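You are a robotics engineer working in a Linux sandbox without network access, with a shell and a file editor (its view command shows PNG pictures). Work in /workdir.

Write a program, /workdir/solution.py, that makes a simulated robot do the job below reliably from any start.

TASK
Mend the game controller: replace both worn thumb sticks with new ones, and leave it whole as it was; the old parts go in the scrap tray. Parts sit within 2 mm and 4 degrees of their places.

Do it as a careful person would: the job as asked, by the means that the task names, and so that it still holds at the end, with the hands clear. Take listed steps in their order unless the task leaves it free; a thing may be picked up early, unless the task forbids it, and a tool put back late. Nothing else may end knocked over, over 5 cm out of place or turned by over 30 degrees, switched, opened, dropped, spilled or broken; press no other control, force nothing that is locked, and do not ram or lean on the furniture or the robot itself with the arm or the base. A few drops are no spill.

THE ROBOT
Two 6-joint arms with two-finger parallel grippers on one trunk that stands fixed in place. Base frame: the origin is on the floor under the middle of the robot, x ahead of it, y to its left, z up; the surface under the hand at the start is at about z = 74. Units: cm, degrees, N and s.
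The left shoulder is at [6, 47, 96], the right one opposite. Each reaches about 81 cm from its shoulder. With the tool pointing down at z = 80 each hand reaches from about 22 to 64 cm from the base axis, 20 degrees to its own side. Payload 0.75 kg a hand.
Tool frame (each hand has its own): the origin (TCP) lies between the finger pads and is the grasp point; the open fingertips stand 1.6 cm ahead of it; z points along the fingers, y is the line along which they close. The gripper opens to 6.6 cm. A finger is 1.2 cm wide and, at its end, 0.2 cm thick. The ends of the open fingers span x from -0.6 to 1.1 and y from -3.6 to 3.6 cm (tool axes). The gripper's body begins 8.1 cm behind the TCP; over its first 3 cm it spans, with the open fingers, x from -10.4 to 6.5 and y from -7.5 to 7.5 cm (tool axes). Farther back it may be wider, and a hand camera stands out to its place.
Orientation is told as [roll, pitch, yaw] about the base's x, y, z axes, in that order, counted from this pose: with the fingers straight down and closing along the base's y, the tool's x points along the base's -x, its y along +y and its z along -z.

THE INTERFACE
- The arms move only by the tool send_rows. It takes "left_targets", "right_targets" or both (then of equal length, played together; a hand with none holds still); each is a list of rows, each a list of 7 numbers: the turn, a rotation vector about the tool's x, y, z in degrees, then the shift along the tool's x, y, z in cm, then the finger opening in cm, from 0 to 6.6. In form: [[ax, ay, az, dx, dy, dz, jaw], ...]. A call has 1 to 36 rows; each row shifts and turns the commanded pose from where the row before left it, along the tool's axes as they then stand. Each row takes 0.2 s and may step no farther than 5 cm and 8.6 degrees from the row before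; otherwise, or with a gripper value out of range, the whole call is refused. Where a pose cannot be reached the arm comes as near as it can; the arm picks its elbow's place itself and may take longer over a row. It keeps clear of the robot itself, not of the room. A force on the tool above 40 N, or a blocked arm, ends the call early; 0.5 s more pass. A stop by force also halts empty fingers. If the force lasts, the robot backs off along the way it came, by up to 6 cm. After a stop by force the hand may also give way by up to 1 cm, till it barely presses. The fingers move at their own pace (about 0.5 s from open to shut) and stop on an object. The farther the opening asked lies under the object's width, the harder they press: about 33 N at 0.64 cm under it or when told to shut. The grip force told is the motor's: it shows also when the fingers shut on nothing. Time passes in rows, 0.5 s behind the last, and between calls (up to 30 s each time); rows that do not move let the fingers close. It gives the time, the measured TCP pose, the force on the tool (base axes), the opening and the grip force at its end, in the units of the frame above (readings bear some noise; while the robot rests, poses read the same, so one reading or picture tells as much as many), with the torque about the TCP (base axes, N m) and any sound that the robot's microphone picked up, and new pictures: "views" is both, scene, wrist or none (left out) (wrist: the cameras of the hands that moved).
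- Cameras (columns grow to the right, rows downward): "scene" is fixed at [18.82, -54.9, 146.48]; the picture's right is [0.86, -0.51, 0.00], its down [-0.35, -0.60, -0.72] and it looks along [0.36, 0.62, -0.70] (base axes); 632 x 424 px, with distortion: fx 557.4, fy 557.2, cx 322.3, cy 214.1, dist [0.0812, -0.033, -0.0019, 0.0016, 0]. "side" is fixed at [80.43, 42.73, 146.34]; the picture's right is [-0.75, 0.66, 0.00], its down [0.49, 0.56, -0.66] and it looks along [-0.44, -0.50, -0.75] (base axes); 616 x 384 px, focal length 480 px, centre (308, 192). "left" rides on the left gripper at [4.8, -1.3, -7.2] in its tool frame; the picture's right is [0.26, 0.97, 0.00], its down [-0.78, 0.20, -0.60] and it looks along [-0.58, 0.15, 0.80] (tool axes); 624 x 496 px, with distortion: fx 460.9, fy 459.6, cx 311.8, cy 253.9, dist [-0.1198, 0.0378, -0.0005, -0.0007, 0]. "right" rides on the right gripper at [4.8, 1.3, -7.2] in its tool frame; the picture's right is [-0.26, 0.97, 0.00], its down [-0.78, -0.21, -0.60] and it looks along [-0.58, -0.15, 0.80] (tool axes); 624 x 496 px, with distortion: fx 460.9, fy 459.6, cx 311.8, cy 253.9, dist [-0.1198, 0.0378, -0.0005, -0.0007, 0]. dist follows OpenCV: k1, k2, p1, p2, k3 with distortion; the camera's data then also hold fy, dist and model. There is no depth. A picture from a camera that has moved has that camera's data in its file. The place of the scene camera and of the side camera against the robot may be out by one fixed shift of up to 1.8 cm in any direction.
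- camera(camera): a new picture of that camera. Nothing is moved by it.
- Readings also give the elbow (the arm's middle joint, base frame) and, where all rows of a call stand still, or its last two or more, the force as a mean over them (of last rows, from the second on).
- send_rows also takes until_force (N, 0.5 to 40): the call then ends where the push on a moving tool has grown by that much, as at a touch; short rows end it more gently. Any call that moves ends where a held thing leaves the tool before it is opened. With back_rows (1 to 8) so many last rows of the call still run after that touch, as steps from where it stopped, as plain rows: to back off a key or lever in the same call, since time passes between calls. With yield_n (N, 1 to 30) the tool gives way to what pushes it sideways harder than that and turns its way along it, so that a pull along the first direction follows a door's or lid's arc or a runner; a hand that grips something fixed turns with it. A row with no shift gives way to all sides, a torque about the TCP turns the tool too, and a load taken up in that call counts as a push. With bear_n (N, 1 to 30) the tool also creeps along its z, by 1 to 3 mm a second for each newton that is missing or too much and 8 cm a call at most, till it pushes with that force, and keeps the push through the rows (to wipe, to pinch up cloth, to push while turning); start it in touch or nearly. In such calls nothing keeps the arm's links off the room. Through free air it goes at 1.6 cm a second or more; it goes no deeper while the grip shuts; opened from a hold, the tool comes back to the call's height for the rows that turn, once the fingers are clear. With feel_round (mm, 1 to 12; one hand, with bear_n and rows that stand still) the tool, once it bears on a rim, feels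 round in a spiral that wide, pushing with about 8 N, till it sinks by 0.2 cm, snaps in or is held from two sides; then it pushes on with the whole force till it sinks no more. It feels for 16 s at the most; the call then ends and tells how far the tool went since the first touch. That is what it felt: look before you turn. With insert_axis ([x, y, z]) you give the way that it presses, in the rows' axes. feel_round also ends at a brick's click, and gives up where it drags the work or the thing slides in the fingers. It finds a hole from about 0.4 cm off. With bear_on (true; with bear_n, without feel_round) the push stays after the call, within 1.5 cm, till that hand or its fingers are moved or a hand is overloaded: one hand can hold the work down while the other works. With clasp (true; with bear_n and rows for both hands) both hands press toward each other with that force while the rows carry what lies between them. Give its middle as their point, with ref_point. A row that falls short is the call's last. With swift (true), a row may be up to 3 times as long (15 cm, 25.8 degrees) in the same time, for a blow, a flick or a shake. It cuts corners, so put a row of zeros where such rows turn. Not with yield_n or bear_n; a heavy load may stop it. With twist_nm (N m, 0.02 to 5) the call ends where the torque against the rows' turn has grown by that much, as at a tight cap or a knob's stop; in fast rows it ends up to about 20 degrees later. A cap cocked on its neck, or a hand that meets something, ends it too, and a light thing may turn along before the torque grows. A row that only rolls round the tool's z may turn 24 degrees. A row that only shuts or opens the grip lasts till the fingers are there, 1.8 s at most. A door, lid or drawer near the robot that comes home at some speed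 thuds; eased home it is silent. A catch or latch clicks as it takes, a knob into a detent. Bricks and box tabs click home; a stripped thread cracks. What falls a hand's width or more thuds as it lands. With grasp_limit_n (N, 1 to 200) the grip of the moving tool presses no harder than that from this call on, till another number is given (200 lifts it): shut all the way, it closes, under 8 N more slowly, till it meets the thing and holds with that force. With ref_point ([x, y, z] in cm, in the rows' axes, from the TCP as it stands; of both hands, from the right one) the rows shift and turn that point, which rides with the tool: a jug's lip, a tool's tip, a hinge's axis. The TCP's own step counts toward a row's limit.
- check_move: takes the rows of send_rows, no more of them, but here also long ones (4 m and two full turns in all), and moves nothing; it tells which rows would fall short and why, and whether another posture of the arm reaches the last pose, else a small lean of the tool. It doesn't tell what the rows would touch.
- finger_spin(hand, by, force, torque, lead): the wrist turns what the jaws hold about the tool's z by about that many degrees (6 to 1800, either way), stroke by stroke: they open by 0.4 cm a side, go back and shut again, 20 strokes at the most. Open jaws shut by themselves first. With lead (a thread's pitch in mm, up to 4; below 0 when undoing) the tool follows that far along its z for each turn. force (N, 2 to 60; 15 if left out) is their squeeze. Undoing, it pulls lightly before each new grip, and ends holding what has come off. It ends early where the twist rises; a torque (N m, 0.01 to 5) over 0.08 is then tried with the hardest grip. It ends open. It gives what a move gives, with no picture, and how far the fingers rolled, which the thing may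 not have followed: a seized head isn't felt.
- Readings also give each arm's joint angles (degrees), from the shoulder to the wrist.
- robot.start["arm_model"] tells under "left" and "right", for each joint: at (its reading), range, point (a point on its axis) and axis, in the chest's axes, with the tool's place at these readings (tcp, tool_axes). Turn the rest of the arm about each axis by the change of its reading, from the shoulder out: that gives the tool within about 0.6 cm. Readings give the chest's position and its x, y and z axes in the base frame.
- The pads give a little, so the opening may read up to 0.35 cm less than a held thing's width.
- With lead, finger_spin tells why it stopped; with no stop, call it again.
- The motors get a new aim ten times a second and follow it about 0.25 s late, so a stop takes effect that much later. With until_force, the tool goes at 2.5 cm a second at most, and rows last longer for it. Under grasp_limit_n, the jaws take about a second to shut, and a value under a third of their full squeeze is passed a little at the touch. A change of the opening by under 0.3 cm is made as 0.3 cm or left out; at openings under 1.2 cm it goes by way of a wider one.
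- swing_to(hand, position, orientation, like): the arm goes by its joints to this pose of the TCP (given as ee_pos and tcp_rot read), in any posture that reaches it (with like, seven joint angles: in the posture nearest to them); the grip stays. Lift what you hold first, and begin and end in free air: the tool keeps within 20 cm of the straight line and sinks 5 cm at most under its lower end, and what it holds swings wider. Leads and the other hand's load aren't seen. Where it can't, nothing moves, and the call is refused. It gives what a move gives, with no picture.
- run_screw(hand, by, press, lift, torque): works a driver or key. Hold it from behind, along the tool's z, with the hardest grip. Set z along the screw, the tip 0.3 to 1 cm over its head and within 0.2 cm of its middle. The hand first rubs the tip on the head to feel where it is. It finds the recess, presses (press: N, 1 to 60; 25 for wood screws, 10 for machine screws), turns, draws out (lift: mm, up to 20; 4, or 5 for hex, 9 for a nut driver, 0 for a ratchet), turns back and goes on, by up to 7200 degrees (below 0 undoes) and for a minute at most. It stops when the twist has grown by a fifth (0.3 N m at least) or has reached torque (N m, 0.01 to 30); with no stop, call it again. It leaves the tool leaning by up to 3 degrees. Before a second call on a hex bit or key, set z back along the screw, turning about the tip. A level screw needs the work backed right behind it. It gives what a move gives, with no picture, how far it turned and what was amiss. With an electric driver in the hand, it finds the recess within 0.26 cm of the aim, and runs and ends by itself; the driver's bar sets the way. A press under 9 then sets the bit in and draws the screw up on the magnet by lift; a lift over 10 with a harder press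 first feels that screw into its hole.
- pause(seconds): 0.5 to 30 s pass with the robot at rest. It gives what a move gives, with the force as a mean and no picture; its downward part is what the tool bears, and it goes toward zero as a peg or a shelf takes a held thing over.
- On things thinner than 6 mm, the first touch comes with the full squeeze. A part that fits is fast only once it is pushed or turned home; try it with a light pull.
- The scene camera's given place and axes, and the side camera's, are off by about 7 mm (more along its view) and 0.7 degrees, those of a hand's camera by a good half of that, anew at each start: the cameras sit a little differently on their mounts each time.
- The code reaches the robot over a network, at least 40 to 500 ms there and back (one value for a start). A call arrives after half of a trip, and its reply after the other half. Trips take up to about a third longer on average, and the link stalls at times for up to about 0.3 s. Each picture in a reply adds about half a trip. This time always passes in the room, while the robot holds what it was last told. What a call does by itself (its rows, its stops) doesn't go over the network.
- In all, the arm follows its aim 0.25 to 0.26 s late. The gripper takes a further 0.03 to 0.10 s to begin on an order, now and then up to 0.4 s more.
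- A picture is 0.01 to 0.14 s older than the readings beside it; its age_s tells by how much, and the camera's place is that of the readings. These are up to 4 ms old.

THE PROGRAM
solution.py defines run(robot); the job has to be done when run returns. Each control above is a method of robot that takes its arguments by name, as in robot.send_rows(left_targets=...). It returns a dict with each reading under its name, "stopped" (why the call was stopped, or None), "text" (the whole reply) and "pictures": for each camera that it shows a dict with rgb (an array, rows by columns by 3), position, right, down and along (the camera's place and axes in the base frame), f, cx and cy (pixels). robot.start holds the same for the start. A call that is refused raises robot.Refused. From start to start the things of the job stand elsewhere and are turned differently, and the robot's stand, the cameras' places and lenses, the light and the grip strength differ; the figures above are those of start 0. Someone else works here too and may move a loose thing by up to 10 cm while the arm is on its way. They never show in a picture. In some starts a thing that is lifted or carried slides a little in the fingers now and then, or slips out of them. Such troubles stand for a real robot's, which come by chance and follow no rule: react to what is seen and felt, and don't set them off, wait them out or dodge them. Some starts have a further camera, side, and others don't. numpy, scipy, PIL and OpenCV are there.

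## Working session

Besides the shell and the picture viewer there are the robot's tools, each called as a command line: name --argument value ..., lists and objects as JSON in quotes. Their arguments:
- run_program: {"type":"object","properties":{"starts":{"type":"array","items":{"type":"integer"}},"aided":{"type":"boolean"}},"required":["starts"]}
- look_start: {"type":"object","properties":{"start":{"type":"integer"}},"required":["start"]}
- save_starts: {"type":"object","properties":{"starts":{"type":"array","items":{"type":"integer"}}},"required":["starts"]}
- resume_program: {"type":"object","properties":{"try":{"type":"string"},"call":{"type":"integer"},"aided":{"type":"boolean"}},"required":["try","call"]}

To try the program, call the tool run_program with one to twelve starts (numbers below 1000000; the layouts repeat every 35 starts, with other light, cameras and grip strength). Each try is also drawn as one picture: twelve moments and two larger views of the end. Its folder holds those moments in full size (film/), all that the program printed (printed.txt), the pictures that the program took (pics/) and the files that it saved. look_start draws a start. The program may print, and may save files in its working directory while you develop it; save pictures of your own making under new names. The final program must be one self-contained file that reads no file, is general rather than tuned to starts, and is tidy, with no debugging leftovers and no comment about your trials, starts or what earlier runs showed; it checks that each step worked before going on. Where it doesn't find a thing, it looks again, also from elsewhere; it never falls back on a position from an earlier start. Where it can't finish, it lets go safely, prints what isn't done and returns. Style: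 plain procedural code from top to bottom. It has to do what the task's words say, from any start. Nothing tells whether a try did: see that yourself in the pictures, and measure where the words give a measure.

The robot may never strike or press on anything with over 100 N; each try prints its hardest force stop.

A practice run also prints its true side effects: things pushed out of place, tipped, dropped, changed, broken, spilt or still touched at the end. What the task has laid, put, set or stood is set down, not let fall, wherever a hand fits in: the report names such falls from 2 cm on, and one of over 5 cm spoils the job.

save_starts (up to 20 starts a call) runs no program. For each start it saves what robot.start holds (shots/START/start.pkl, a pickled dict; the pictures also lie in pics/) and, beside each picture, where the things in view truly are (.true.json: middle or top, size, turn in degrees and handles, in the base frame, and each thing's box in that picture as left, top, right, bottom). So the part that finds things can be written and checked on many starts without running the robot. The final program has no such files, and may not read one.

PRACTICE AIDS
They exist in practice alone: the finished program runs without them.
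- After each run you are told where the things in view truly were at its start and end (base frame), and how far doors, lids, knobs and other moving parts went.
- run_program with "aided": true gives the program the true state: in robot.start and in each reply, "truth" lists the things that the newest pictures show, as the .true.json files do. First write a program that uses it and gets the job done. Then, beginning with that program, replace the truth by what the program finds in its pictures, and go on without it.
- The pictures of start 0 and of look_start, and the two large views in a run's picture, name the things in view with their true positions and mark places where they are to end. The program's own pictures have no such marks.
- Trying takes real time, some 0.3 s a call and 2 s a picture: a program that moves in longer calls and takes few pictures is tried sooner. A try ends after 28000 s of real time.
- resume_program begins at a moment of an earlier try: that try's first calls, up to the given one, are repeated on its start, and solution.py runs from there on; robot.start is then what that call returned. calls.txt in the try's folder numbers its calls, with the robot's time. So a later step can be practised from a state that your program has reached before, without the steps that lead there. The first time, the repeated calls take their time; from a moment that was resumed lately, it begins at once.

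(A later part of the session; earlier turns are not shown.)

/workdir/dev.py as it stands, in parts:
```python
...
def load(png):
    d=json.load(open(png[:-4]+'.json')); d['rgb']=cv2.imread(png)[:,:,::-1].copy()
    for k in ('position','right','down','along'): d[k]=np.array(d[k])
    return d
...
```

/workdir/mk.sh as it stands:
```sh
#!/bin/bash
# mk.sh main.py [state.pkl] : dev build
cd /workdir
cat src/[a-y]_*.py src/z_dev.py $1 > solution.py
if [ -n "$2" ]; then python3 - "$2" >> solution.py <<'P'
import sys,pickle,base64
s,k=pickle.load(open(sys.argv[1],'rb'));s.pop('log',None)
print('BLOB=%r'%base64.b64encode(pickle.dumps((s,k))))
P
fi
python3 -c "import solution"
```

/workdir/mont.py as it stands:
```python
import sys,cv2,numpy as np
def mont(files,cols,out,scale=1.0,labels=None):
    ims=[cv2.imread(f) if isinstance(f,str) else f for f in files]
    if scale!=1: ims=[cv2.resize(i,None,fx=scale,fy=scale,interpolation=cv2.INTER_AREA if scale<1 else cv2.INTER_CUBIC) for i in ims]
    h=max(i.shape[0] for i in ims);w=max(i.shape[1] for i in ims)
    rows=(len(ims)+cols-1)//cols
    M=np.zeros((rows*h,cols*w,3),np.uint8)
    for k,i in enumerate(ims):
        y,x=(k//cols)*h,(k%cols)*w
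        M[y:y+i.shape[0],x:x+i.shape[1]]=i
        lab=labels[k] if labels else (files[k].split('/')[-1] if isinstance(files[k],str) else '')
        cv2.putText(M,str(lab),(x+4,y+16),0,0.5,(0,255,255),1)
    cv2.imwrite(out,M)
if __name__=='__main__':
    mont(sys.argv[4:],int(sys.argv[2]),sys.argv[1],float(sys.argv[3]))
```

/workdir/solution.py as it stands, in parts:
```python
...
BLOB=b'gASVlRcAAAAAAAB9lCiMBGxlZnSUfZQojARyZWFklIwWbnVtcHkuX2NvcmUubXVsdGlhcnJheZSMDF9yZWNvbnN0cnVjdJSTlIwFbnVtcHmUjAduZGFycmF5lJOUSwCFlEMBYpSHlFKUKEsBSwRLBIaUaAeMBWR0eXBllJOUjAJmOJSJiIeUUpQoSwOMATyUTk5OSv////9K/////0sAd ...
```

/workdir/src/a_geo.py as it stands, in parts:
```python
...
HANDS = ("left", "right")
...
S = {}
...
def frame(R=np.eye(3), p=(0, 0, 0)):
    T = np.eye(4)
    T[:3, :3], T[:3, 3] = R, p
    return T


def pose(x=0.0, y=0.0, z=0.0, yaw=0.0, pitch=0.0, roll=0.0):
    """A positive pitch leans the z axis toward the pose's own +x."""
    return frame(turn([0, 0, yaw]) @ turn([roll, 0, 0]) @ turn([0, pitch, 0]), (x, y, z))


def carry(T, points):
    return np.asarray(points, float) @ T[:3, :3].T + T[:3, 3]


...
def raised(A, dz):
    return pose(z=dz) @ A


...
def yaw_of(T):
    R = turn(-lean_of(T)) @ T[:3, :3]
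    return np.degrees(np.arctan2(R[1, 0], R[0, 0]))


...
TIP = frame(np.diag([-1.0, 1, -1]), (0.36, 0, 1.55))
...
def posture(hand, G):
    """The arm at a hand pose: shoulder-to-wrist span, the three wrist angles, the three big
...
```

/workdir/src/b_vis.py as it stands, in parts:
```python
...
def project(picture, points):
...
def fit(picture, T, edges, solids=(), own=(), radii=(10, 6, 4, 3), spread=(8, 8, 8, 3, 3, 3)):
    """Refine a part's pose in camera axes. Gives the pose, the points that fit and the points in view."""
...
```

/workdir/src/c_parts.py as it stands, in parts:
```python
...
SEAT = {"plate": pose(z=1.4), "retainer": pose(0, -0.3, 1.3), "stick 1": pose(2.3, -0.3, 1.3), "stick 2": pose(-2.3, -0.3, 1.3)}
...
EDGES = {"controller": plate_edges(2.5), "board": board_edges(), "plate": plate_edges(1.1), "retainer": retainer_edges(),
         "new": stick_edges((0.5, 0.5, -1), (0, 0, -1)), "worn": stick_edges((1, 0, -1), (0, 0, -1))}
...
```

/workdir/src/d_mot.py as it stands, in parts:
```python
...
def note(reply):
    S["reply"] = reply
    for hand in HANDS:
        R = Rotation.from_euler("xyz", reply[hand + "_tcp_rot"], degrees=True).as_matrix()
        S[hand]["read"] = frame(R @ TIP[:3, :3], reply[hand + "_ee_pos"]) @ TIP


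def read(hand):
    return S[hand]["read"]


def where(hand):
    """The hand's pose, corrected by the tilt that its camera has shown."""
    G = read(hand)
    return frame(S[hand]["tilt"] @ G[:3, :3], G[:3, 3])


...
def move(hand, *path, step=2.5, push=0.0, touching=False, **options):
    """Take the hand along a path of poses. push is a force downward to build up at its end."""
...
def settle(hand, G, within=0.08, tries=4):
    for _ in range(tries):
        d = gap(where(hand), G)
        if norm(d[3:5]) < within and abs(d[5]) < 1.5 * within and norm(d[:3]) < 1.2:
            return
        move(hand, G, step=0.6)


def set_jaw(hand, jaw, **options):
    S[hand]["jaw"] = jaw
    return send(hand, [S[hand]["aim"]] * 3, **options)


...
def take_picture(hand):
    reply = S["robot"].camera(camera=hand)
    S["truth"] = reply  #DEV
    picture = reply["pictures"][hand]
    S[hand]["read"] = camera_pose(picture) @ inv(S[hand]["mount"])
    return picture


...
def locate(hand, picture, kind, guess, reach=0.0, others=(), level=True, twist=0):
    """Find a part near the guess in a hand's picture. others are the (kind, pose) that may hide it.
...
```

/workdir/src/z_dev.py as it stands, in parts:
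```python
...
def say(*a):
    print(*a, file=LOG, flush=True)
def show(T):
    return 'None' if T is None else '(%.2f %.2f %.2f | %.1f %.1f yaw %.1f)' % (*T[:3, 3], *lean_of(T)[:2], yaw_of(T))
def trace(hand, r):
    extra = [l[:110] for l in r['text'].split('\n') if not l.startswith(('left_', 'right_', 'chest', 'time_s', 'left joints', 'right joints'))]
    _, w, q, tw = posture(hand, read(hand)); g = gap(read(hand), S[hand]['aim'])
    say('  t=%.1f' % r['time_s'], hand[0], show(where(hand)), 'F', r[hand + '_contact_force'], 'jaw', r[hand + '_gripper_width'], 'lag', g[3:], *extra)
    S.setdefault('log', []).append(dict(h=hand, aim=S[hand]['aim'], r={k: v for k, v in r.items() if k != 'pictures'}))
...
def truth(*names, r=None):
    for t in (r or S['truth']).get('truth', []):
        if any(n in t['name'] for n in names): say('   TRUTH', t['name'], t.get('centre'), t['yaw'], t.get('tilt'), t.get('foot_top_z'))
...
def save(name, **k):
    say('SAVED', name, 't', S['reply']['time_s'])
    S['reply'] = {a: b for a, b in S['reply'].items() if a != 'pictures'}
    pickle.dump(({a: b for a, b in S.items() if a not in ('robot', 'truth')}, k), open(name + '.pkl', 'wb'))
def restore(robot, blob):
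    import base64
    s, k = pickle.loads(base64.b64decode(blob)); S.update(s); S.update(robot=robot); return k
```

```bash
cd /workdir && ls runs runs/012_start1 runs/011_start1 | head -150; sed -n 1,400p runs/012_start1/log.txt | cut -c1-190 | grep -v "miss" | sed -n 1,200p
```

```text
runs:
003_start0
004_start0
005_start0
006_start0
007_start0
008_start32
009_start32
010_start1
011_start1
012_start1
013_start1

runs/011_start1:
calls.txt
film
film.png
log.txt
pics
printed.txt
see001_controller.jpg
see002_controller.jpg
see003_controller.jpg
see004_controller.jpg
see005_controller.jpg
see006_controller.jpg
see007_controller.jpg
see008_controller.jpg
see009_controller.jpg
see010_plate.jpg
see011_plate.jpg
see012_retainer.jpg
see013_board.jpg
see014_retainer.jpg
see015_retainer.jpg
see016_retainer.jpg
see017_retainer.jpg
see018_retainer.jpg
see019_board.jpg
see020_board.jpg
see021_board.jpg
see022_worn.jpg
see023_board.jpg
see024_board.jpg
see025_board.jpg
see026_worn.jpg
see027_board.jpg
solution.py
state.pkl

runs/012_start1:
calls.txt
film
film.png
log.txt
pics
printed.txt
see001_new.jpg
see002_new.jpg
see003_new.jpg
see004_new.jpg
see005_new.jpg
see006_board.jpg
see007_new.jpg
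see008_board.jpg
see009_new.jpg
see010_board.jpg
see011_new.jpg
see012_board.jpg
see013_new.jpg
see014_board.jpg
see015_new.jpg
see016_board.jpg
see017_new.jpg
see018_board.jpg
see019_new.jpg
see020_board.jpg
see021_new.jpg
see022_board.jpg
see023_new.jpg
see024_board.jpg
see025_new.jpg
see026_board.jpg
see027_new.jpg
see028_board.jpg
see029_new.jpg
see030_board.jpg
see031_new.jpg
see032_new.jpg
see033_new.jpg
see034_new.jpg
see035_new.jpg
see036_board.jpg
see037_new.jpg
see038_board.jpg
see039_new.jpg
see040_board.jpg
see041_new.jpg
see042_board.jpg
see043_new.jpg
see044_board.jpg
see045_new.jpg
see046_board.jpg
see047_new.jpg
see048_board.jpg
see049_new.jpg
see050_board.jpg
see051_new.jpg
see052_board.jpg
see053_new.jpg
see054_board.jpg
see055_new.jpg
see056_board.jpg
see057_new.jpg
see058_board.jpg
see059_new.jpg
see060_board.jpg
see061_retainer.jpg
see062_retainer.jpg
see063_retainer.jpg
see064_retainer.jpg
see065_retainer.jpg
see066_retainer.jpg
see067_board.jpg
see068_retainer.jpg
see069_board.jpg
see070_retainer.jpg
see071_board.jpg
see072_retainer.jpg
see073_board.jpg
see074_retainer.jpg
see075_board.jpg
see076_retainer.jpg
see077_board.jpg
see078_retainer.jpg
see079_board.jpg
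see080_retainer.jpg
see081_board.jpg
see082_retainer.jpg
see083_board.jpg
see084_retainer.jpg
see085_board.jpg
see086_retainer.jpg
see087_board.jpg
see088_retainer.jpg
see089_board.jpg
see090_retainer.jpg
see091_board.jpg
see092_retainer.jpg
see093_board.jpg
  t=128.6 l (40.66 4.78 81.11 | 1.1 -1.6 yaw 79.0) F [-3.4, 5.2, 0.2] jaw 3.7 lag [-0.08 -0.15  0.24]
  t=130.4 l (48.88 10.66 80.85 | -19.5 3.7 yaw 79.0) F [-8.8, 5.8, 0.8] jaw 3.7 lag [-0.02 -0.1  -0.13]
  see#1 l new 136/153 (49.38 10.48 75.10 | -0.6 -0.6 yaw -97.5) hand in it (-0.08 -0.23 5.76 | -1.8 -19.3 yaw 176.6)
  t=132.2 l (49.13 10.50 77.36 | -20.5 2.3 yaw 81.9) F [0.7, -0.5, 2.9] jaw 3.7 lag [-0.38 -0.03 -0.52]
  see#2 l new 147/152 (49.43 10.59 75.01 | -0.7 -0.7 yaw -97.3) hand in it (0.12 -0.04 2.37 | -0.4 -20.0 yaw 179.3)
  t=134.4 l (49.03 10.56 75.05 | -20.3 2.6 yaw 82.5) F [-5.4, 2.5, 4.5] jaw 3.67 lag [ 0.14  0.2  -0.26]
  t=135.4 l (49.66 10.35 75.46 | -20.8 1.5 yaw 82.4) F [-1.0, 0.4, -3.6] jaw 3.7 lag [ 0.84 -0.12  1.57]
  t=136.5 l (49.48 10.53 75.38 | -20.7 1.5 yaw 82.7) F [8.9, -6.1, -4.4] jaw 3.7 lag [0.35 0.2  1.07]
  t=137.6 l (49.38 10.62 75.27 | -20.6 2.1 yaw 82.4) F [-8.1, 4.8, 1.4] jaw 3.7 lag [ 0.34  0.21 -0.02]
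  see#3 l new 130/136 (49.44 10.61 74.95 | -0.5 -0.7 yaw -96.9) hand in it (-0.01 0.18 0.32 | -0.2 -20.1 yaw 179.5)
  t=139.3 l (49.41 10.60 75.29 | -20.7 2.1 yaw 82.6) F [-5.3, 2.5, 2.8] jaw 2.31 lag [ 0.31  0.23 -0.04]
  t=141.2 l (49.60 10.63 79.72 | -20.8 2.1 yaw 82.5) F [-0.4, 0.8, -3.8] jaw 2.31 lag [ 0.58 -0.09  1.62]
  see#4 l new 109/117 (49.80 10.52 79.47 | -0.2 0.2 yaw -96.0) hand in it (-0.13 0.00 0.26 | 0.2 -20.7 yaw 178.5)
  t=143.4 l (39.86 4.85 79.51 | -20.1 3.6 yaw 76.7) F [7.2, -5.8, -3.0] jaw 2.31 lag [-0.09 -0.22  0.96]
  see#5 l new 112/116 (40.07 4.71 79.30 | 0.4 -0.5 yaw -101.9) hand in it (-0.13 0.00 0.23 | 0.3 -20.8 yaw 178.6)
  see#6 l board 147/171 (41.28 6.95 74.82 | -0.1 -0.5 yaw -100.7) hand in it (2.29 -0.73 4.71 | -0.2 -20.4 yaw 177.4)
   OFF (0.12 -0.44 3.18 | -0.1 0.4 yaw -1.2)
   TRUTH game controller [38.3, 7.3, 75.1] -105.0 0 [74.0, 76.1]
   TRUTH new thumb stick [39.3, 4.5, 79.6] 73.0 0 [78.4, 80.9]
   TRUTH new thumb stick [51.2, 18.1, 75.3] -68.0 0 [74.0, 76.5]
  t=145.6 l (40.19 5.25 77.28 | -19.8 4.2 yaw 78.6) F [-5.8, 5.5, 0.9] jaw 2.31 lag [ 0.27 -0.04  0.06]
  see#7 l new 112/115 (40.39 5.12 77.05 | 0.8 0.5 yaw -100.5) hand in it (-0.13 -0.01 0.23 | 0.1 -20.8 yaw 178.8)
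  see#8 l board 128/150 (41.29 6.94 74.78 | 0.1 -0.2 yaw -100.5) hand in it (1.83 -0.55 2.51 | -0.6 -20.2 yaw 179.0)
   OFF (-0.34 -0.24 0.98 | -0.8 0.6 yaw 0.1)
  t=147.2 l (40.95 4.57 78.03 | -21.0 3.1 yaw 78.3) F [-0.4, -0.6, -3.9] jaw 2.31 lag [ 0.33 -0.68  1.72]
  see#9 l new 113/116 (41.16 4.41 77.83 | -0.4 -0.7 yaw -100.6) hand in it (-0.13 -0.01 0.23 | 0.2 -20.9 yaw 179.0)
  see#10 l board 163/187 (41.24 6.89 74.82 | 0.0 0.2 yaw -100.6) hand in it (2.32 0.36 3.24 | 1.0 -21.1 yaw 178.9)
   OFF (0.15 0.67 1.71 | 0.9 -0.2 yaw -0.0)
  t=148.8 l (40.64 4.72 77.92 | -20.9 3.4 yaw 78.6) F [6.3, -5.6, -3.7] jaw 2.31 lag [-0.15 -0.23  1.22]
  see#11 l new 113/116 (40.86 4.60 77.69 | -0.3 -0.2 yaw -100.4) hand in it (-0.13 -0.01 0.23 | 0.2 -20.9 yaw 179.0)
  see#12 l board 153/177 (41.30 6.93 74.78 | 0.0 0.1 yaw -100.6) hand in it (2.24 -0.01 3.14 | 0.5 -21.1 yaw 179.1)
   OFF (0.07 0.30 1.61 | 0.3 -0.2 yaw 0.2)
   TRUTH game controller [38.3, 7.3, 75.1] -105.0 0 [74.0, 76.1]
   TRUTH new thumb stick [40.0, 4.4, 78.1] 75.0 0 [76.8, 79.3]
   TRUTH new thumb stick [51.2, 18.1, 75.3] -68.0 0 [74.0, 76.5]
  t=150.6 l (40.38 4.99 76.89 | -20.1 4.0 yaw 78.1) F [-3.1, 3.6, 2.4] jaw 2.31 lag [-0.32 -0.02 -0.16]
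  see#13 l new 113/118 (40.58 4.83 76.70 | 0.2 0.3 yaw -100.5) hand in it (-0.14 -0.00 0.22 | 0.1 -20.7 yaw 178.6)
  see#14 l board 132/154 (41.30 6.93 74.80 | 0.1 -0.2 yaw -100.5) hand in it (2.05 -0.32 2.12 | -0.4 -20.6 yaw 178.7)
   OFF (-0.11 -0.01 0.61 | -0.5 0.1 yaw 0.0)
  t=152.0 l (40.40 4.97 76.91 | -20.3 4.2 yaw 78.1) F [1.6, -0.6, -3.3] jaw 2.31 lag [ 0.28 -0.5   1.45]
  see#15 l new 110/115 (40.60 4.82 76.72 | 0.1 0.4 yaw -100.7) hand in it (-0.14 -0.01 0.22 | 0.1 -20.7 yaw 178.8)
  see#16 l board 135/157 (41.28 6.92 74.80 | -0.0 0.0 yaw -100.5) hand in it (2.06 -0.29 2.14 | -0.3 -20.6 yaw 178.7)
   OFF (-0.11 0.01 0.62 | -0.3 0.1 yaw -0.2)
  t=153.4 l (40.66 4.93 77.02 | -20.2 3.6 yaw 78.1) F [0.2, 0.3, -3.9] jaw 2.31 lag [ 0.2  -0.58  1.45]
  see#17 l new 113/117 (40.88 4.78 76.86 | 0.2 -0.1 yaw -100.7) hand in it (-0.14 -0.01 0.20 | 0.2 -20.7 yaw 178.8)
  see#18 l board 141/164 (41.27 6.91 74.80 | -0.1 0.0 yaw -100.5) hand in it (2.04 -0.01 2.27 | 0.3 -20.4 yaw 178.6)
   OFF (-0.12 0.30 0.76 | 0.1 0.3 yaw -0.1)
   TRUTH game controller [38.3, 7.3, 75.1] -105.0 0 [74.0, 76.1]
   TRUTH new thumb stick [40.1, 4.6, 77.2] 74.0 0 [75.9, 78.5]
   TRUTH new thumb stick [51.2, 18.1, 75.3] -68.0 0 [74.0, 76.5]
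  t=156.2 l (40.73 4.67 76.66 | -20.9 3.4 yaw 78.3) F [-3.8, 4.0, 5.9] jaw 2.31 lag [-0.35 -0.03 -0.42]
   TRUTH game controller [38.3, 7.3, 75.1] -105.0 0 [74.0, 76.1]
   TRUTH new thumb stick [40.1, 4.3, 76.8] 75.0 0 [75.5, 78.1]
   TRUTH new thumb stick [51.2, 18.1, 75.3] -68.0 0 [74.0, 76.5]
  see#19 l new 107/115 (40.93 4.51 76.41 | -0.3 -0.3 yaw -100.6) hand in it (-0.13 0.00 0.26 | 0.2 -20.9 yaw 178.9)
  see#20 l board 143/167 (41.31 6.91 74.78 | 0.1 -0.0 yaw -100.5) hand in it (2.30 0.06 1.89 | 0.5 -21.2 yaw 178.7)
   PRESSED 0.1 (0.13 0.37 0.33 | 0.3 -0.2 yaw -0.1)
  t=158.6 l (40.89 4.48 76.64 | -21.1 3.4 yaw 78.3) F [-3.8, 2.6, 6.4] jaw 2.31 lag [-0.39  0.16 -0.65]
   TRUTH game controller [38.3, 7.3, 75.1] -105.0 0 [74.0, 76.1]
   TRUTH new thumb stick [40.2, 4.1, 76.8] 75.0 0 [75.5, 78.1]
   TRUTH new thumb stick [51.2, 18.1, 75.3] -68.0 0 [74.0, 76.5]
  see#21 l new 109/115 (41.09 4.33 76.44 | -0.5 -0.3 yaw -100.5) hand in it (-0.13 -0.00 0.25 | 0.2 -20.8 yaw 178.9)
  see#22 l board 143/167 (41.29 6.88 74.79 | 0.0 0.1 yaw -100.5) hand in it (2.41 0.26 1.89 | 0.7 -21.3 yaw 178.8)
   PRESSED 4 (0.25 0.57 0.35 | 0.4 -0.4 yaw 0.0)
  t=160.9 l (41.06 4.31 76.64 | -21.2 3.2 yaw 78.5) F [-4.3, 4.8, 11.9] jaw 2.31 lag [-0.66  0.38 -1.26]
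   TRUTH game controller [38.3, 7.3, 75.1] -105.0 0 [74.0, 76.1]
   TRUTH new thumb stick [40.4, 4.0, 76.8] 75.0 0 [75.5, 78.1]
   TRUTH new thumb stick [51.2, 18.1, 75.3] -68.0 0 [74.0, 76.5]
  see#23 l new 108/114 (41.27 4.19 76.42 | -0.3 -0.4 yaw -100.3) hand in it (-0.13 0.00 0.24 | 0.2 -21.1 yaw 178.7)
  see#24 l board 149/167 (41.30 6.89 74.78 | 0.0 0.0 yaw -100.5) hand in it (2.53 0.46 1.89 | 0.8 -21.4 yaw 178.9)
   PRESSED 8 (0.36 0.77 0.34 | 0.5 -0.3 yaw 0.3)
  t=163.3 l (41.18 4.20 76.63 | -21.5 3.5 yaw 78.7) F [-6.0, 6.6, 17.1] jaw 2.31 lag [-0.85  0.58 -1.92]
   TRUTH game controller [38.3, 7.3, 75.1] -105.0 0 [74.0, 76.1]
   TRUTH new thumb stick [40.5, 3.9, 76.8] 75.0 0 [75.5, 78.1]
   TRUTH new thumb stick [51.2, 18.1, 75.3] -68.0 0 [74.0, 76.5]
  see#25 l new 103/115 (41.38 4.06 76.41 | -0.2 -0.3 yaw -100.3) hand in it (-0.13 0.00 0.24 | 0.2 -21.6 yaw 179.0)
  see#26 l board 149/166 (41.33 6.83 74.77 | 0.0 0.0 yaw -100.5) hand in it (2.59 0.56 1.89 | 0.5 -21.8 yaw 179.2)
   PRESSED 12 (0.42 0.86 0.34 | 0.3 -0.1 yaw 0.2)
  t=165.7 l (41.32 4.01 76.64 | -22.1 3.9 yaw 79.2) F [-3.3, 4.6, 21.7] jaw 2.31 lag [-1.14  0.86 -2.57]
   TRUTH game controller [38.4, 7.2, 75.1] -105.0 0 [74.0, 76.1]
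   TRUTH new thumb stick [40.6, 3.7, 76.8] 75.0 0 [75.5, 78.1]
   TRUTH new thumb stick [51.2, 18.1, 75.3] -68.0 0 [74.0, 76.5]
  see#27 l new 105/115 (41.53 3.88 76.43 | -0.1 -0.2 yaw -100.2) hand in it (-0.13 0.00 0.24 | -0.0 -22.3 yaw 179.4)
  see#28 l board 142/163 (41.34 6.81 74.80 | -0.0 -0.0 yaw -100.5) hand in it (2.72 0.72 1.87 | 0.3 -22.4 yaw 179.7)
   PRESSED 16 (0.55 1.02 0.33 | 0.2 -0.1 yaw 0.3)
  t=168.1 l (41.42 3.88 76.52 | -22.4 4.6 yaw 79.7) F [-3.5, 5.0, 22.7] jaw 2.31 lag [-1.36  1.03 -3.09]
   TRUTH game controller [38.4, 7.2, 75.1] -105.0 0 [74.0, 76.1]
   TRUTH new thumb stick [40.7, 3.6, 76.8] 75.0 4 [75.4, 78.1]
   TRUTH new thumb stick [51.2, 18.1, 75.3] -68.0 0 [74.0, 76.5]
  see#29 l new 93/99 (41.62 3.76 76.42 | -4.4 -0.9 yaw -99.9) hand in it (-0.12 -0.00 0.13 | -2.2 -18.6 yaw 179.9)
  see#30 l board 132/154 (41.39 6.73 74.81 | -0.0 -0.0 yaw -100.5) hand in it (2.75 0.76 1.74 | -0.4 -22.8 yaw -179.8)
   PRESSED 20 (0.58 1.07 0.31 | 1.7 -4.2 yaw 0.6)
  t=169.5 l (41.52 3.74 76.53 | -22.2 4.7 yaw 79.8) F [-5.4, 3.7, 2.0] jaw 2.31 lag [-0.09 -0.09 -0.07]
  t=171.0 l (41.54 3.72 76.53 | -22.3 4.6 yaw 79.8) F [-2.7, 2.2, 1.6] jaw 3.41 lag [-0.11 -0.07 -0.07]
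  t=173.0 l (41.98 3.34 80.72 | -22.8 4.2 yaw 79.7) F [-0.1, 0.1, -4.9] jaw 3.41 lag [ 0.1  -0.51  1.71]
   TRUTH game controller [38.5, 7.1, 75.1] -105.0 0 [74.0, 76.1]
   TRUTH new thumb stick [40.8, 3.6, 76.8] 76.0 8 [75.3, 78.2]
   TRUTH new thumb stick [51.2, 18.1, 75.3] -68.0 0 [74.0, 76.5]
  t=175.1 l (42.01 3.29 80.85 | -22.8 4.1 yaw 79.6) F [3.6, -1.4, -3.4] jaw 3.7 lag [ 0.08 -0.46  1.58]
  t=177.8 l (51.10 18.11 82.33 | -18.9 -7.3 yaw 112.1) F [6.0, -2.8, -3.1] jaw 3.7 lag [0.08 0.12 0.84]
  see#31 l new 115/141 (52.05 18.47 74.94 | -0.5 -0.5 yaw -63.3) hand in it (0.03 -0.72 7.42 | -2.1 -19.5 yaw 175.4)
  t=179.5 l (51.95 18.38 78.53 | -18.2 -9.1 yaw 116.4) F [1.6, -1.7, 2.6] jaw 3.7 lag [-0.24  0.42 -0.49]
  see#32 l new 167/173 (52.08 18.59 74.78 | -0.8 -0.7 yaw -62.9) hand in it (0.24 0.10 3.75 | -0.4 -19.2 yaw 179.3)
  t=181.7 l (52.08 18.63 76.65 | -18.7 -10.0 yaw 117.9) F [0.7, -1.5, 1.9] jaw 3.7 lag [-0.3   0.42 -0.6 ]
  see#33 l new 137/153 (52.11 18.72 74.72 | -0.8 -0.8 yaw -62.7) hand in it (0.12 0.23 1.90 | 0.0 -20.0 yaw -179.4)
  t=183.5 l (52.00 18.70 76.54 | -18.7 -10.0 yaw 117.8) F [-2.3, 0.6, 3.6] jaw 1.69 lag [-0.22  0.35 -0.49]
  t=185.4 l (52.07 18.69 80.98 | -18.8 -10.1 yaw 117.3) F [-0.6, 0.3, -4.5] jaw 1.69 lag [ 0.55 -0.01  1.4 ]
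  see#34 l new 81/88 (52.39 18.84 79.10 | -0.6 -1.9 yaw -63.2) hand in it (0.09 -0.01 1.90 | -0.8 -20.0 yaw -179.2)
  t=188.3 l (41.34 9.34 81.45 | -19.2 4.1 yaw 80.6) F [-5.3, 4.3, 1.0] jaw 1.69 lag [-0.05 -0.35 -0.03]
  see#35 l new 80/89 (41.59 9.42 79.58 | 0.2 -0.5 yaw -100.3) hand in it (0.09 -0.01 1.85 | -1.0 -19.9 yaw -179.0)
  see#36 l board 64/66 (41.72 6.54 74.80 | -0.6 0.8 yaw -100.4) hand in it (-2.62 -0.76 6.65 | 0.1 -18.7 yaw -179.1)
   OFF (-0.45 -0.41 3.51 | 1.2 1.1 yaw 0.1)
   TRUTH game controller [38.5, 7.1, 75.1] -105.0 0 [74.0, 76.1]
   TRUTH new thumb stick [40.8, 3.6, 76.8] 76.0 8 [75.3, 78.2]
   TRUTH new thumb stick [40.9, 9.3, 80.0] -105.0 1 [78.7, 81.3]
  t=190.8 l (41.91 8.85 79.30 | -19.2 4.6 yaw 80.4) F [-5.7, 4.1, 1.7] jaw 1.69 lag [ 0.23 -0.07  0.08]
  see#37 l new 80/89 (42.17 8.92 77.51 | 0.1 -0.2 yaw -100.5) hand in it (0.09 -0.01 1.84 | -1.1 -19.9 yaw -179.1)
  see#38 l board 76/76 (41.84 6.54 74.81 | 0.1 -0.6 yaw -100.2) hand in it (-2.32 -0.07 4.53 | -1.6 -20.0 yaw -179.3)
   OFF (-0.11 0.23 1.39 | -0.4 -0.1 yaw -0.3)
  t=192.1 l (41.93 8.78 79.63 | -19.5 4.8 yaw 80.3) F [7.7, -4.5, -3.6] jaw 1.69 lag [-0.18 -0.32  0.94]
  see#39 l new 80/89 (42.20 8.88 77.83 | -0.1 -0.1 yaw -100.7) hand in it (0.09 -0.01 1.82 | -1.1 -19.9 yaw -179.0)
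  see#40 l board 77/77 (41.79 6.57 74.83 | -0.1 -0.2 yaw -100.2) hand in it (-2.26 -0.01 4.83 | -1.4 -19.9 yaw -179.4)
   OFF (-0.05 0.30 1.71 | -0.1 -0.0 yaw -0.4)
  t=193.5 l (41.85 8.69 79.47 | -19.2 4.6 yaw 80.8) F [6.3, -4.3, -3.7] jaw 1.69 lag [-0.16 -0.21  0.92]
  see#41 l new 78/88 (42.09 8.78 77.65 | 0.3 -0.2 yaw -100.3) hand in it (0.09 -0.01 1.84 | -1.2 -20.0 yaw -179.0)
  see#42 l board 75/76 (41.76 6.57 74.80 | 0.0 -0.1 yaw -100.2) hand in it (-2.14 -0.08 4.69 | -1.1 -19.7 yaw -179.0)
   OFF (0.06 0.24 1.54 | 0.1 0.2 yaw -0.1)
   TRUTH game controller [38.5, 7.1, 75.1] -105.0 0 [74.0, 76.1]
   TRUTH new thumb stick [40.8, 3.6, 76.8] 76.0 8 [75.3, 78.2]
   TRUTH new thumb stick [41.3, 8.6, 78.0] -105.0 0 [76.8, 79.3]
  t=195.3 l (41.76 8.71 78.48 | -19.3 4.6 yaw 81.1) F [0.8, -1.4, 2.0] jaw 1.69 lag [-0.3   0.33 -0.36]
  see#43 l new 75/88 (42.00 8.79 76.64 | 0.0 -0.4 yaw -100.2) hand in it (0.09 -0.01 1.85 | -1.5 -19.9 yaw -178.7)
  see#44 l board 73/74 (41.78 6.57 74.80 | 0.0 -0.3 yaw -100.1) hand in it (-2.13 -0.18 3.69 | -1.3 -19.9 yaw -178.8)
   OFF (0.07 0.14 0.54 | 0.2 0.0 yaw -0.1)
  t=196.7 l (41.74 8.97 78.47 | -19.2 5.3 yaw 81.3) F [1.2, -1.7, -4.4] jaw 1.69 lag [ 0.32 -0.03  1.27]
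  see#45 l new 79/88 (42.00 9.08 76.67 | 0.2 0.7 yaw -99.7) hand in it (0.09 -0.02 1.82 | -1.2 -19.9 yaw -179.1)
  see#46 l board 72/72 (41.80 6.58 74.80 | -0.0 0.1 yaw -100.1) hand in it (-2.39 -0.24 3.69 | -1.7 -19.8 yaw -178.6)
   OFF (-0.19 0.06 0.58 | -0.6 0.1 yaw 0.4)
  t=198.1 l (41.89 8.93 78.62 | -19.3 4.8 yaw 81.3) F [0.8, 0.3, -3.2] jaw 1.69 lag [ 0.01 -0.42  1.26]
  see#47 l new 76/87 (42.12 9.03 76.85 | 0.1 0.2 yaw -99.7) hand in it (0.09 -0.02 1.81 | -1.2 -19.9 yaw -179.1)
  see#48 l board 74/74 (41.77 6.59 74.81 | 0.0 0.1 yaw -100.1) hand in it (-2.38 -0.10 3.85 | -1.2 -19.9 yaw -178.7)
   OFF (-0.17 0.22 0.74 | -0.2 0.0 yaw 0.4)
   TRUTH game controller [38.5, 7.1, 75.1] -105.0 0 [74.0, 76.1]
   TRUTH new thumb stick [40.8, 3.6, 76.8] 76.0 8 [75.3, 78.2]
   TRUTH new thumb stick [41.4, 8.9, 77.2] -104.0 1 [75.9, 78.5]
  t=200.9 l (41.96 8.75 78.22 | -19.7 4.5 yaw 80.7) F [-2.2, 2.3, 4.4] jaw 1.69 lag [-0.51 -0.04 -0.5 ]
   TRUTH game controller [38.5, 7.1, 75.1] -105.0 0 [74.0, 76.1]
   TRUTH new thumb stick [40.8, 3.6, 76.8] 76.0 7 [75.3, 78.2]
   TRUTH new thumb stick [41.4, 8.7, 76.8] -105.0 0 [75.5, 78.1]
  see#49 l new 78/87 (42.23 8.86 76.42 | 0.0 -0.4 yaw -100.2) hand in it (0.10 -0.01 1.83 | -1.3 -20.2 yaw -179.0)
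  see#50 l board 75/75 (41.81 6.58 74.78 | 0.1 0.1 yaw -100.1) hand in it (-2.23 -0.01 3.46 | -0.9 -20.2 yaw -179.2)
   PRESSED 0.1 (-0.03 0.31 0.33 | 0.4 0.1 yaw -0.1)
  t=203.3 l (41.99 8.68 78.23 | -20.1 4.3 yaw 80.5) F [-0.1, 2.2, 7.3] jaw 1.69 lag [-0.44  0.16 -0.74]
   TRUTH game controller [38.5, 7.1, 75.1] -105.0 0 [74.0, 76.1]
   TRUTH new thumb stick [40.8, 3.6, 76.8] 76.0 7 [75.3, 78.2]
   TRUTH new thumb stick [41.5, 8.6, 76.8] -105.0 0 [75.5, 78.1]
  see#51 l new 78/87 (42.30 8.77 76.42 | 0.1 -0.7 yaw -100.5) hand in it (0.10 -0.01 1.84 | -1.3 -20.7 yaw -179.0)
  see#52 l board 80/81 (41.83 6.57 74.80 | -0.0 0.0 yaw -100.1) hand in it (-2.14 0.05 3.46 | -0.7 -20.5 yaw -179.5)
   PRESSED 4 (0.05 0.38 0.32 | 0.7 0.2 yaw -0.4)
  t=205.7 l (42.02 8.61 78.22 | -20.3 4.6 yaw 80.1) F [-6.1, 4.7, 11.0] jaw 1.69 lag [-0.65  0.32 -1.27]
   TRUTH game controller [38.5, 7.0, 75.1] -105.0 0 [74.0, 76.1]
   TRUTH new thumb stick [40.8, 3.6, 76.8] 76.0 7 [75.3, 78.2]
   TRUTH new thumb stick [41.5, 8.5, 76.8] -105.0 1 [75.5, 78.1]
  see#53 l new 77/85 (42.30 8.70 76.40 | 0.1 -1.0 yaw -100.8) hand in it (0.10 -0.01 1.83 | -1.6 -20.9 yaw -178.9)
  see#54 l board 79/80 (41.81 6.56 74.78 | -0.0 0.1 yaw -100.1) hand in it (-2.09 0.06 3.45 | -0.9 -20.6 yaw -179.8)
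   PRESSED 8 (0.11 0.40 0.31 | 1.0 0.2 yaw -0.7)
  t=208.1 l (42.04 8.57 78.17 | -20.6 5.0 yaw 80.0) F [-6.1, 6.8, 16.6] jaw 1.69 lag [-0.94  0.49 -1.83]
   TRUTH game controller [38.5, 7.0, 75.1] -105.0 0 [74.0, 76.1]
   TRUTH new thumb stick [40.8, 3.5, 76.8] 76.0 7 [75.3, 78.2]
   TRUTH new thumb stick [41.5, 8.5, 76.8] -106.0 2 [75.5, 78.1]
  see#55 l new 75/83 (42.35 8.65 76.37 | 0.0 -1.9 yaw -101.1) hand in it (0.10 -0.02 1.81 | -2.8 -21.4 yaw -178.6)
  see#56 l board 79/80 (41.85 6.50 74.79 | -0.0 -0.1 yaw -100.1) hand in it (-2.09 0.05 3.39 | -1.4 -21.0 yaw -179.9)
   PRESSED 12 (0.10 0.43 0.29 | 1.9 0.4 yaw -0.9)
  t=210.6 l (41.97 8.50 78.00 | -20.7 5.7 yaw 80.0) F [-2.5, 3.3, 19.2] jaw 1.65 lag [-1.1   0.68 -2.27]
   TRUTH game controller [38.6, 6.9, 75.1] -105.0 0 [74.0, 76.1]
   TRUTH new thumb stick [40.9, 3.4, 76.8] 76.0 7 [75.3, 78.2]
   TRUTH new thumb stick [41.5, 8.4, 76.7] -106.0 7 [75.3, 78.1]
  see#57 l new 63/73 (42.48 8.59 76.31 | -0.7 -6.4 yaw -101.3) hand in it (0.10 -0.08 1.72 | -7.6 -22.0 yaw -177.5)
  see#58 l board 68/68 (41.93 6.40 74.81 | 0.0 0.0 yaw -100.1) hand in it (-2.13 -0.11 3.20 | -1.9 -21.3 yaw -179.9)
   PRESSED 16 (0.05 0.46 0.20 | 6.4 0.4 yaw -1.2)
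  t=212.9 l (42.01 8.46 77.98 | -21.2 6.3 yaw 80.1) F [-5.5, 6.0, 25.0] jaw 1.65 lag [-1.46  0.88 -2.97]
   TRUTH game controller [38.6, 6.9, 75.1] -105.0 0 [74.0, 76.1]
   TRUTH new thumb stick [40.9, 3.4, 76.8] 76.0 7 [75.3, 78.2]
   TRUTH new thumb stick [41.5, 8.4, 76.7] -106.0 7 [75.3, 78.1]
  see#59 l new 62/72 (42.52 8.54 76.31 | -0.6 -6.4 yaw -101.4) hand in it (0.11 -0.08 1.70 | -8.0 -22.8 yaw -177.3)
  see#60 l board 69/69 (41.98 6.36 74.82 | -0.0 0.1 yaw -100.1) hand in it (-2.12 -0.12 3.17 | -2.4 -21.9 yaw -179.8)
   PRESSED 20 (0.06 0.45 0.19 | 6.4 0.6 yaw -1.3)
  t=214.3 l (42.07 8.35 78.01 | -21.2 6.6 yaw 79.9) F [-7.6, 5.8, 3.5] jaw 1.65 lag [-0.22 -0.02 -0.21]
  t=215.8 l (42.27 8.28 77.99 | -21.3 6.0 yaw 79.8) F [-3.6, 1.9, 1.9] jaw 3.37 lag [-0.42  0.05 -0.19]
  t=217.9 l (42.48 7.96 82.21 | -21.6 5.8 yaw 79.0) F [-1.2, 0.1, -3.7] jaw 3.37 lag [ 0.17 -0.37  1.46]
   TRUTH game controller [38.7, 6.8, 75.1] -105.0 0 [74.0, 76.1]
   TRUTH new thumb stick [40.9, 3.3, 76.8] 76.0 7 [75.3, 78.2]
   TRUTH new thumb stick [41.6, 8.3, 76.7] -107.0 7 [75.3, 78.1]
SAVED state1 t 217.9
  t=219.7 l (42.62 7.83 82.53 | -21.9 5.2 yaw 79.0) F [1.9, -0.3, -2.7] jaw 4.95 lag [ 0.03 -0.25  1.15]
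  t=222.4 l (39.31 26.72 80.88 | -20.4 3.3 yaw 79.8) F [6.3, -1.7, -2.2] jaw 4.95 lag [-0.09  0.17  0.45]
  see#61 l retainer 190/190 (39.32 26.69 74.62 | 0.2 -0.2 yaw -100.8) hand in it (-0.10 0.20 6.28 | 0.4 -20.9 yaw -179.4)
  t=224.1 l (39.03 26.57 76.93 | -19.2 4.3 yaw 79.2) F [-0.3, -0.5, 3.2] jaw 4.95 lag [-0.46  0.16 -0.5 ]
  see#62 l retainer 164/179 (39.22 26.74 74.60 | 0.3 -0.1 yaw -100.4) hand in it (0.16 0.07 2.36 | -0.8 -19.9 yaw 179.6)
  t=226.1 l (39.44 26.81 74.96 | -19.8 3.3 yaw 79.6) F [0.4, -1.0, 2.6] jaw 4.95 lag [-0.55  0.34 -0.46]
```

```bash
cd /workdir && cat dv.py | head -80; ls runs/011_start1/pics | tail -12; tail -8 runs/011_start1/log.txt | cut -c1-200; tail -12 runs/011_start1/calls.txt | cut -c1-160
```

```text
import warnings,pickle,json,glob,inspect,sys;warnings.simplefilter('ignore')
exec(open('src/a_geo.py').read());exec(open('src/b_vis.py').read())
from mont import mont
from dev import load,ortho,zoom
np.set_printoptions(suppress=True,precision=3,linewidth=200)
def rd(r,h): return frame(Rotation.from_euler('xyz',r[h+'_tcp_rot'],degrees=True).as_matrix()@TIP[:3,:3],r[h+'_ee_pos'])@TIP
def draw(pic,T,E,solids=(),own=(),s=2,im=None):
    if im is None: im=cv2.resize(pic['rgb'][:,:,::-1],None,fx=s,fy=s,interpolation=cv2.INTER_CUBIC)
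    E=E[showing(pic,T,E,[*solids,*((T,B) for B in own)])]
    if len(E)==0:return im
    q,n,ok=nearest_edges(pic,T,E,3);uv=project(pic,carry(T,E[:,:3]));ok&=norm(q-uv,axis=1)<1.2
    for (u,v),g in zip(uv,ok): cv2.circle(im,(int((u+.5)*s*8),int((v+.5)*s*8)),10,(0,255,0) if g else (0,0,255),-1,cv2.LINE_AA,3)
    return im
def defaults(f): return {k:v.default for k,v in inspect.signature(f).parameters.items()}
def bundle(pics,Ts,make,par,free,rounds=(6,4,3),solids=None,own=()):
    from scipy.optimize import least_squares
    par=dict(par);Ts=list(Ts);solids=solids or [()]*len(pics)
    st=lambda x:frame(turn(x[:3]),x[3:])
    for r in rounds:
        obs=[];E0=make(**par);D=[]
        for k,(p,T) in enumerate(zip(pics,Ts)):
            Ts[k]=T=fit(p,T,E0,solids[k],own,(r,r))[0];q,n,ok=nearest_edges(p,T,E0,r);obs.append((q,n,ok&showing(p,T,E0,[*solids[k],*((T,B) for B in own)])))
        for f in free:
            for e in (1e-4,-1e-4):
                q=dict(par);q[f]+=e;E1=make(**q)
                if len(E1)==len(E0):break
            D.append((E1[:,:3]-E0[:,:3])/e)
        D=np.array(D)
        def res(x):
            P=E0[:,:3]+np.einsum('f,fnc->nc',x[:len(free)],D)
            return np.r_[np.concatenate([np.sum((project(p,carry(T@st(x[len(free)+6*k:][:6]),P[ok]))-q[ok])*n[ok],1) for k,(p,T,(q,n,ok)) in enumerate(zip(pics,Ts,obs))]),x[:len(free)]*0.5]
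        s=least_squares(res,np.zeros(len(free)+6*len(pics)),loss='cauchy',f_scale=r/8)
        for k,f in enumerate(free):par[f]+=s.x[k]
        Ts=[T@st(s.x[len(free)+6*k:][:6]) for k,T in enumerate(Ts)]
    print({f:round(float(par[f]),3) for f in free},np.median(abs(s.fun)).round(3))
    return par,Ts
def show(T): return '(%.2f %.2f %.2f | %.1f %.1f yaw %.1f)'%(*T[:3,3],*lean_of(T)[:2],yaw_of(T))
099_left.json
099_left.png
103_left.json
103_left.png
108_left.json
108_left.png
111_left.json
111_left.png
112_left.json
112_left.png
118_left.json
118_left.png
  t=120.7 r (33.90 2.75 74.89 | 10.7 -39.6 yaw -0.9) F [0.0, -1.5, 0.8] jaw 5.5 lag [-0.18 -0.06 -0.31]
  t=124.6 r (29.65 -24.81 92.59 | 1.0 0.1 yaw 30.3) F [-0.7, 0.1, -4.7] jaw 5.5 lag [0.37 0.12 0.34]
      miss [ 1.05  0.14  0.29 -0.35  0.19  0.59]
  t=127.0 l (40.63 4.77 81.12 | 0.8 0.1 yaw 78.8) F [-7.5, 7.7, 0.6] jaw 3.39 lag [-0.04 -0.14  0.23]
      miss [ 0.75  0.12 -0.52 -0.19  0.03 -0.67]
  see#27 l board 195/221 (40.45 6.78 74.26 | -0.3 1.6 yaw -101.6) hand in it (1.99 0.62 6.81 | 1.3 1.4 yaw -179.6)
   TRUTH game controller [38.3, 7.3, 75.1] -105.0 0 [74.0, 76.1]
SAVED state t 127.0
88 111.5 s send_rows
89 113.1 s send_rows
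90 113.3 s camera
91 114.9 s send_rows
92 116.7 s send_rows
93 116.9 s camera
94 117.2 s camera
95 118.4 s send_rows
96 120.7 s send_rows
97 124.6 s send_rows
98 127.0 s send_rows
99 127.2 s camera
```

```bash
cd /workdir && sed -n 1,60p dev.py; cat > t13.py <<'E'
exec(open('dv.py').read());exec(open('src/c_parts.py').read())
s,k=pickle.load(open('runs/011_start1/state.pkl','rb'))
p=load('runs/011_start1/pics/118_left.png') if True else None
eye=s['left']['eye'];G=s['left']['read'];G=frame(s['left']['tilt']@G[:3,:3],G[:3,3])
T=inv(G@eye)@k['W']
T,g,c=fit(p,T,EDGES['board']);print(g,c)
def orth(p,T,x0,x1,y0,y1,z,s=150):
    xs=np.arange(x0,x1,1/s);ys=np.arange(y1,y0,-1/s);X,Y=np.meshgrid(xs,ys)
    uv=project(p,carry(T,np.stack([X,Y,X*0+z],-1)));im=cv2.remap(p['rgb'][:,:,::-1].copy(),uv[...,0].astype('f'),uv[...,1].astype('f'),cv2.INTER_CUBIC)
    return im,lambda x,y:(int((x-x0)*s),int((y1-y)*s))
im,px=orth(p,T,-4.6,4.6,-2.6,2.0,1.373,130)
im=cv2.convertScaleAbs(im,alpha=1.8)
for cx in (2.3,-2.3): cv2.rectangle(im,px(cx-1.305,-0.3+1.205),px(cx+1.305,-0.3-1.205),(0,0,255),1)
cv2.imwrite('v/a.png',im);print(inv(T)[:3,3])
E
python3 t13.py
```

```text
import numpy as np, cv2, json, pickle, glob
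from scipy.spatial.transform import Rotation as Rot
from mont import mont
R0=np.diag([-1.,1,-1])
def rot(rpy): return Rot.from_euler('xyz',rpy,degrees=True).as_matrix()@R0
def load(png):
    d=json.load(open(png[:-4]+'.json')); d['rgb']=cv2.imread(png)[:,:,::-1].copy()
    for k in ('position','right','down','along'): d[k]=np.array(d[k])
    return d
def K_of(p): return np.array([[p['f'],0,p['cx']],[0,p.get('fy',p['f']),p['cy']],[0,0,1.]]),np.array(p.get('dist',[0]*5),float)
def pose_of(p):
    T=np.eye(4);R=np.c_[p['right'],p['down'],p['along']];u,_,v=np.linalg.svd(R);T[:3,:3]=u@v;T[:3,3]=p['position'];return T
def proj(p,T,X):
    K,D=K_of(p);Xc=(np.asarray(X,float).reshape(-1,3)-T[:3,3])@T[:3,:3]
    return cv2.projectPoints(Xc,np.zeros(3),np.zeros(3),K,D)[0][:,0]
def ortho(p,T,c,yaw,w,h,s=60):
    a=np.radians(yaw);ex=np.array([np.cos(a),np.sin(a),0]);ey=np.array([-np.sin(a),np.cos(a),0])
    u,v=np.meshgrid((np.arange(int(w*s))+.5)/s-w/2,h/2-(np.arange(int(h*s))+.5)/s)
    X=np.array(c)+u[...,None]*ex+v[...,None]*ey
    uv=proj(p,T,X).reshape(*u.shape,2).astype(np.float32)
    return cv2.remap(p['rgb'],uv[...,0],uv[...,1],cv2.INTER_CUBIC)[:,:,::-1].copy()
def zoom(png,x0,y0,x1,y1,s=3,gamma=1,grid=0):
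    i=cv2.imread(png) if isinstance(png,str) else png
    i=cv2.resize(i[y0:y1,x0:x1],None,fx=s,fy=s,interpolation=cv2.INTER_CUBIC)
    i=(255*(i/255.)**gamma).astype(np.uint8)
    if grid:
        for x in range((x0//grid+1)*grid,x1,grid):
            cv2.line(i,(int((x-x0+.5)*s),0),(int((x-x0+.5)*s),8),(0,255,0),1);cv2.putText(i,str(x),(int((x-x0+.5)*s)-10,20),0,0.35,(0,255,0))
        for y in range((y0//grid+1)*grid,y1,grid):
            cv2.line(i,(0,int((y-y0+.5)*s)),(8,int((y-y0+.5)*s)),(0,255,0),1);cv2.putText(i,str(y),(10,int((y-y0+.5)*s)+4),0,0.35,(0,255,0))
    return i
195 221
[ 6.59   2.05  15.874]
```

View /workdir/v/a.png

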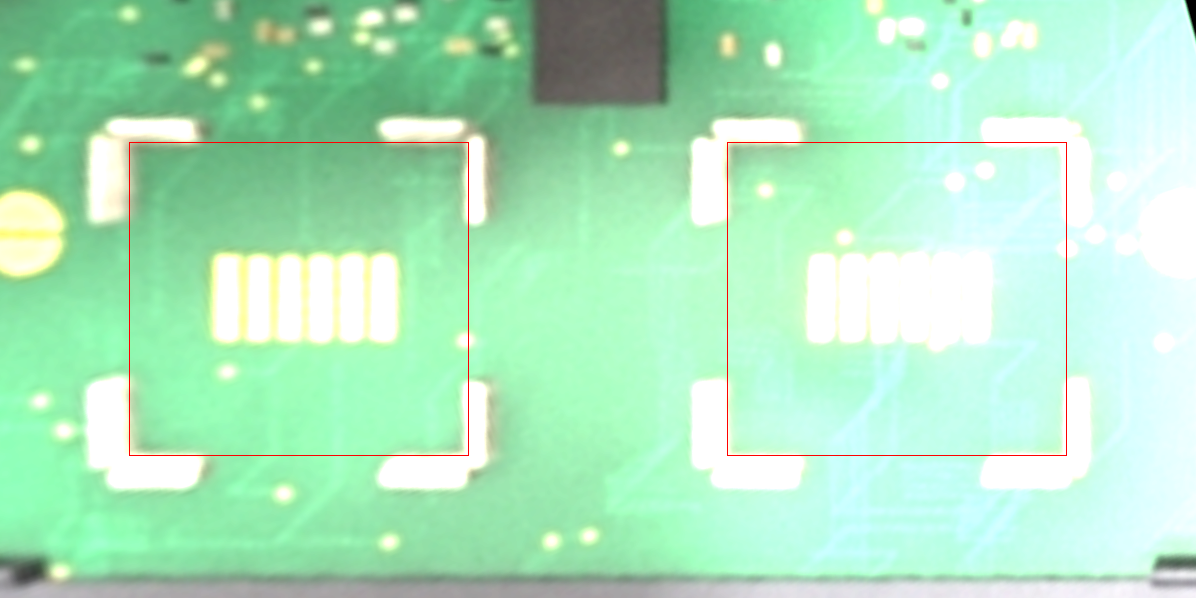

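```bash
cd /workdir && cat > e5.py <<'E'
def see(hand, kind, guess, **k):
    T = locate(hand, take_picture(hand), kind, guess, **k)
    return guess if T is None else T
def fetch(h, kind, T, grip, jaw):
    set_jaw(h, jaw); A = where(h); move(h, raised(A, max(0, 80.5 - A[2, 3])), raised(T @ grip, 5.5))
    T = see(h, kind, T, reach=2.5, twist=8)
    move(h, raised(T @ grip, 2)); T = see(h, kind, T, reach=0.4)
    move(h, T @ grip, step=0.5); settle(h, T @ grip); T = see(h, kind, T)
    set_jaw(h, 0); move(h, raised(where(h), 4.5), step=1)
    T = see(h, kind, where(h) @ inv(grip), level=False); return inv(where(h)) @ T
def measure(h, kind, held, W, seat, reach=0):
    p = take_picture(h)
    T = locate(h, p, kind, where(h) @ held, level=False)
    if T is not None: held = inv(where(h)) @ T
    V = locate(h, p, 'board', W, reach=reach, others=[(kind, where(h) @ held)])
    if V is not None: W = V
    say('   OFF', show(inv(W @ seat) @ where(h) @ held)); return held, W
def feel(h, force, width):
    axis = (TIP[:3, :3] @ where(h)[:3, :3].T @ [0, 0, -1.0]).tolist()
    r = S['robot'].send_rows(**{h + '_targets': [[0, 0, 0, 0, 0, 0, 0]] * 8}, bear_n=force, feel_round=width, insert_axis=axis)
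    note(r); trace(h, r); say('   TEXT', [l for l in r['text'].split('\n') if not l.startswith(('left_', 'right_', 'chest', 'time_s', 'left joints', 'right joints'))])
    a = read(h); r = S['robot'].send_rows(**{h + '_targets': [[0, 0, 0, 0, 0, 0, 0]] * 2}); note(r); trace(h, r)
    S[h]['aim'] = read(h); return r
def run(robot):
    k = restore(robot, BLOB); h, g = HANDS; W, PP, PR, news = k['W'], k['PP'], k['PR'], k['news']
    T = news[0] @ pose(yaw=0)
    grip = min((pose(0, 0, 0.85, y, 20) for y in (0, 180)), key=lambda g: posture(h, T @ g)[0])
    if abs(yaw_of(grip)) < 90: T = T @ pose(yaw=180); grip = pose(0, 0, 0.85, 180, 20)
    held = fetch(h, 'new', raised(T, 0.7), grip, 3.6)
    move(h, raised(where(h), 4), W @ pose(-16, 0, 12, 180))
    hold = pose(5.7, -5, 1.0, 105, -40, 10)
    move(g, W @ pose(5, -7, 10, 105, -15, 5)); V = see(g, 'board', W, reach=2.5)
    move(g, V @ hold @ pose(z=4)); V = see(g, 'board', V, reach=1)
    move(g, V @ hold @ pose(z=1.5), step=1); V = see(g, 'board', V, reach=0.6)
    move(g, V @ hold, step=0.5); settle(g, V @ hold, 0.15, 2); truth('game')
    set_jaw(g, 0); move(g, where(g), push=8); V = see(g, 'board', V); truth('game')
    seat = SEAT['stick 1']
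    move(h, raised(W @ seat, 3.5) @ inv(held)); held, W = measure(h, 'new', held, W, seat, 1.2)
    save('state', W=W, PP=PP, PR=PR, news=news, held=held)
    for force, width in ((15, 3), (20, 4), (20, 2)):
        for dz in (2, 1.3, 0.7):
            move(h, raised(W @ seat, dz) @ inv(held), step=0.3); held, W = measure(h, 'new', held, W, seat)
        feel(h, force, width); held, W = measure(h, 'new', held, W, seat); truth('game', 'new')
        move(h, raised(where(h), 3.5), step=0.3, touching=True); held, W = measure(h, 'new', held, W, seat, 0.6); truth('game', 'new')
E
./mk.sh e5.py runs/011_start1/state.pkl
```

```text
(no output)
```

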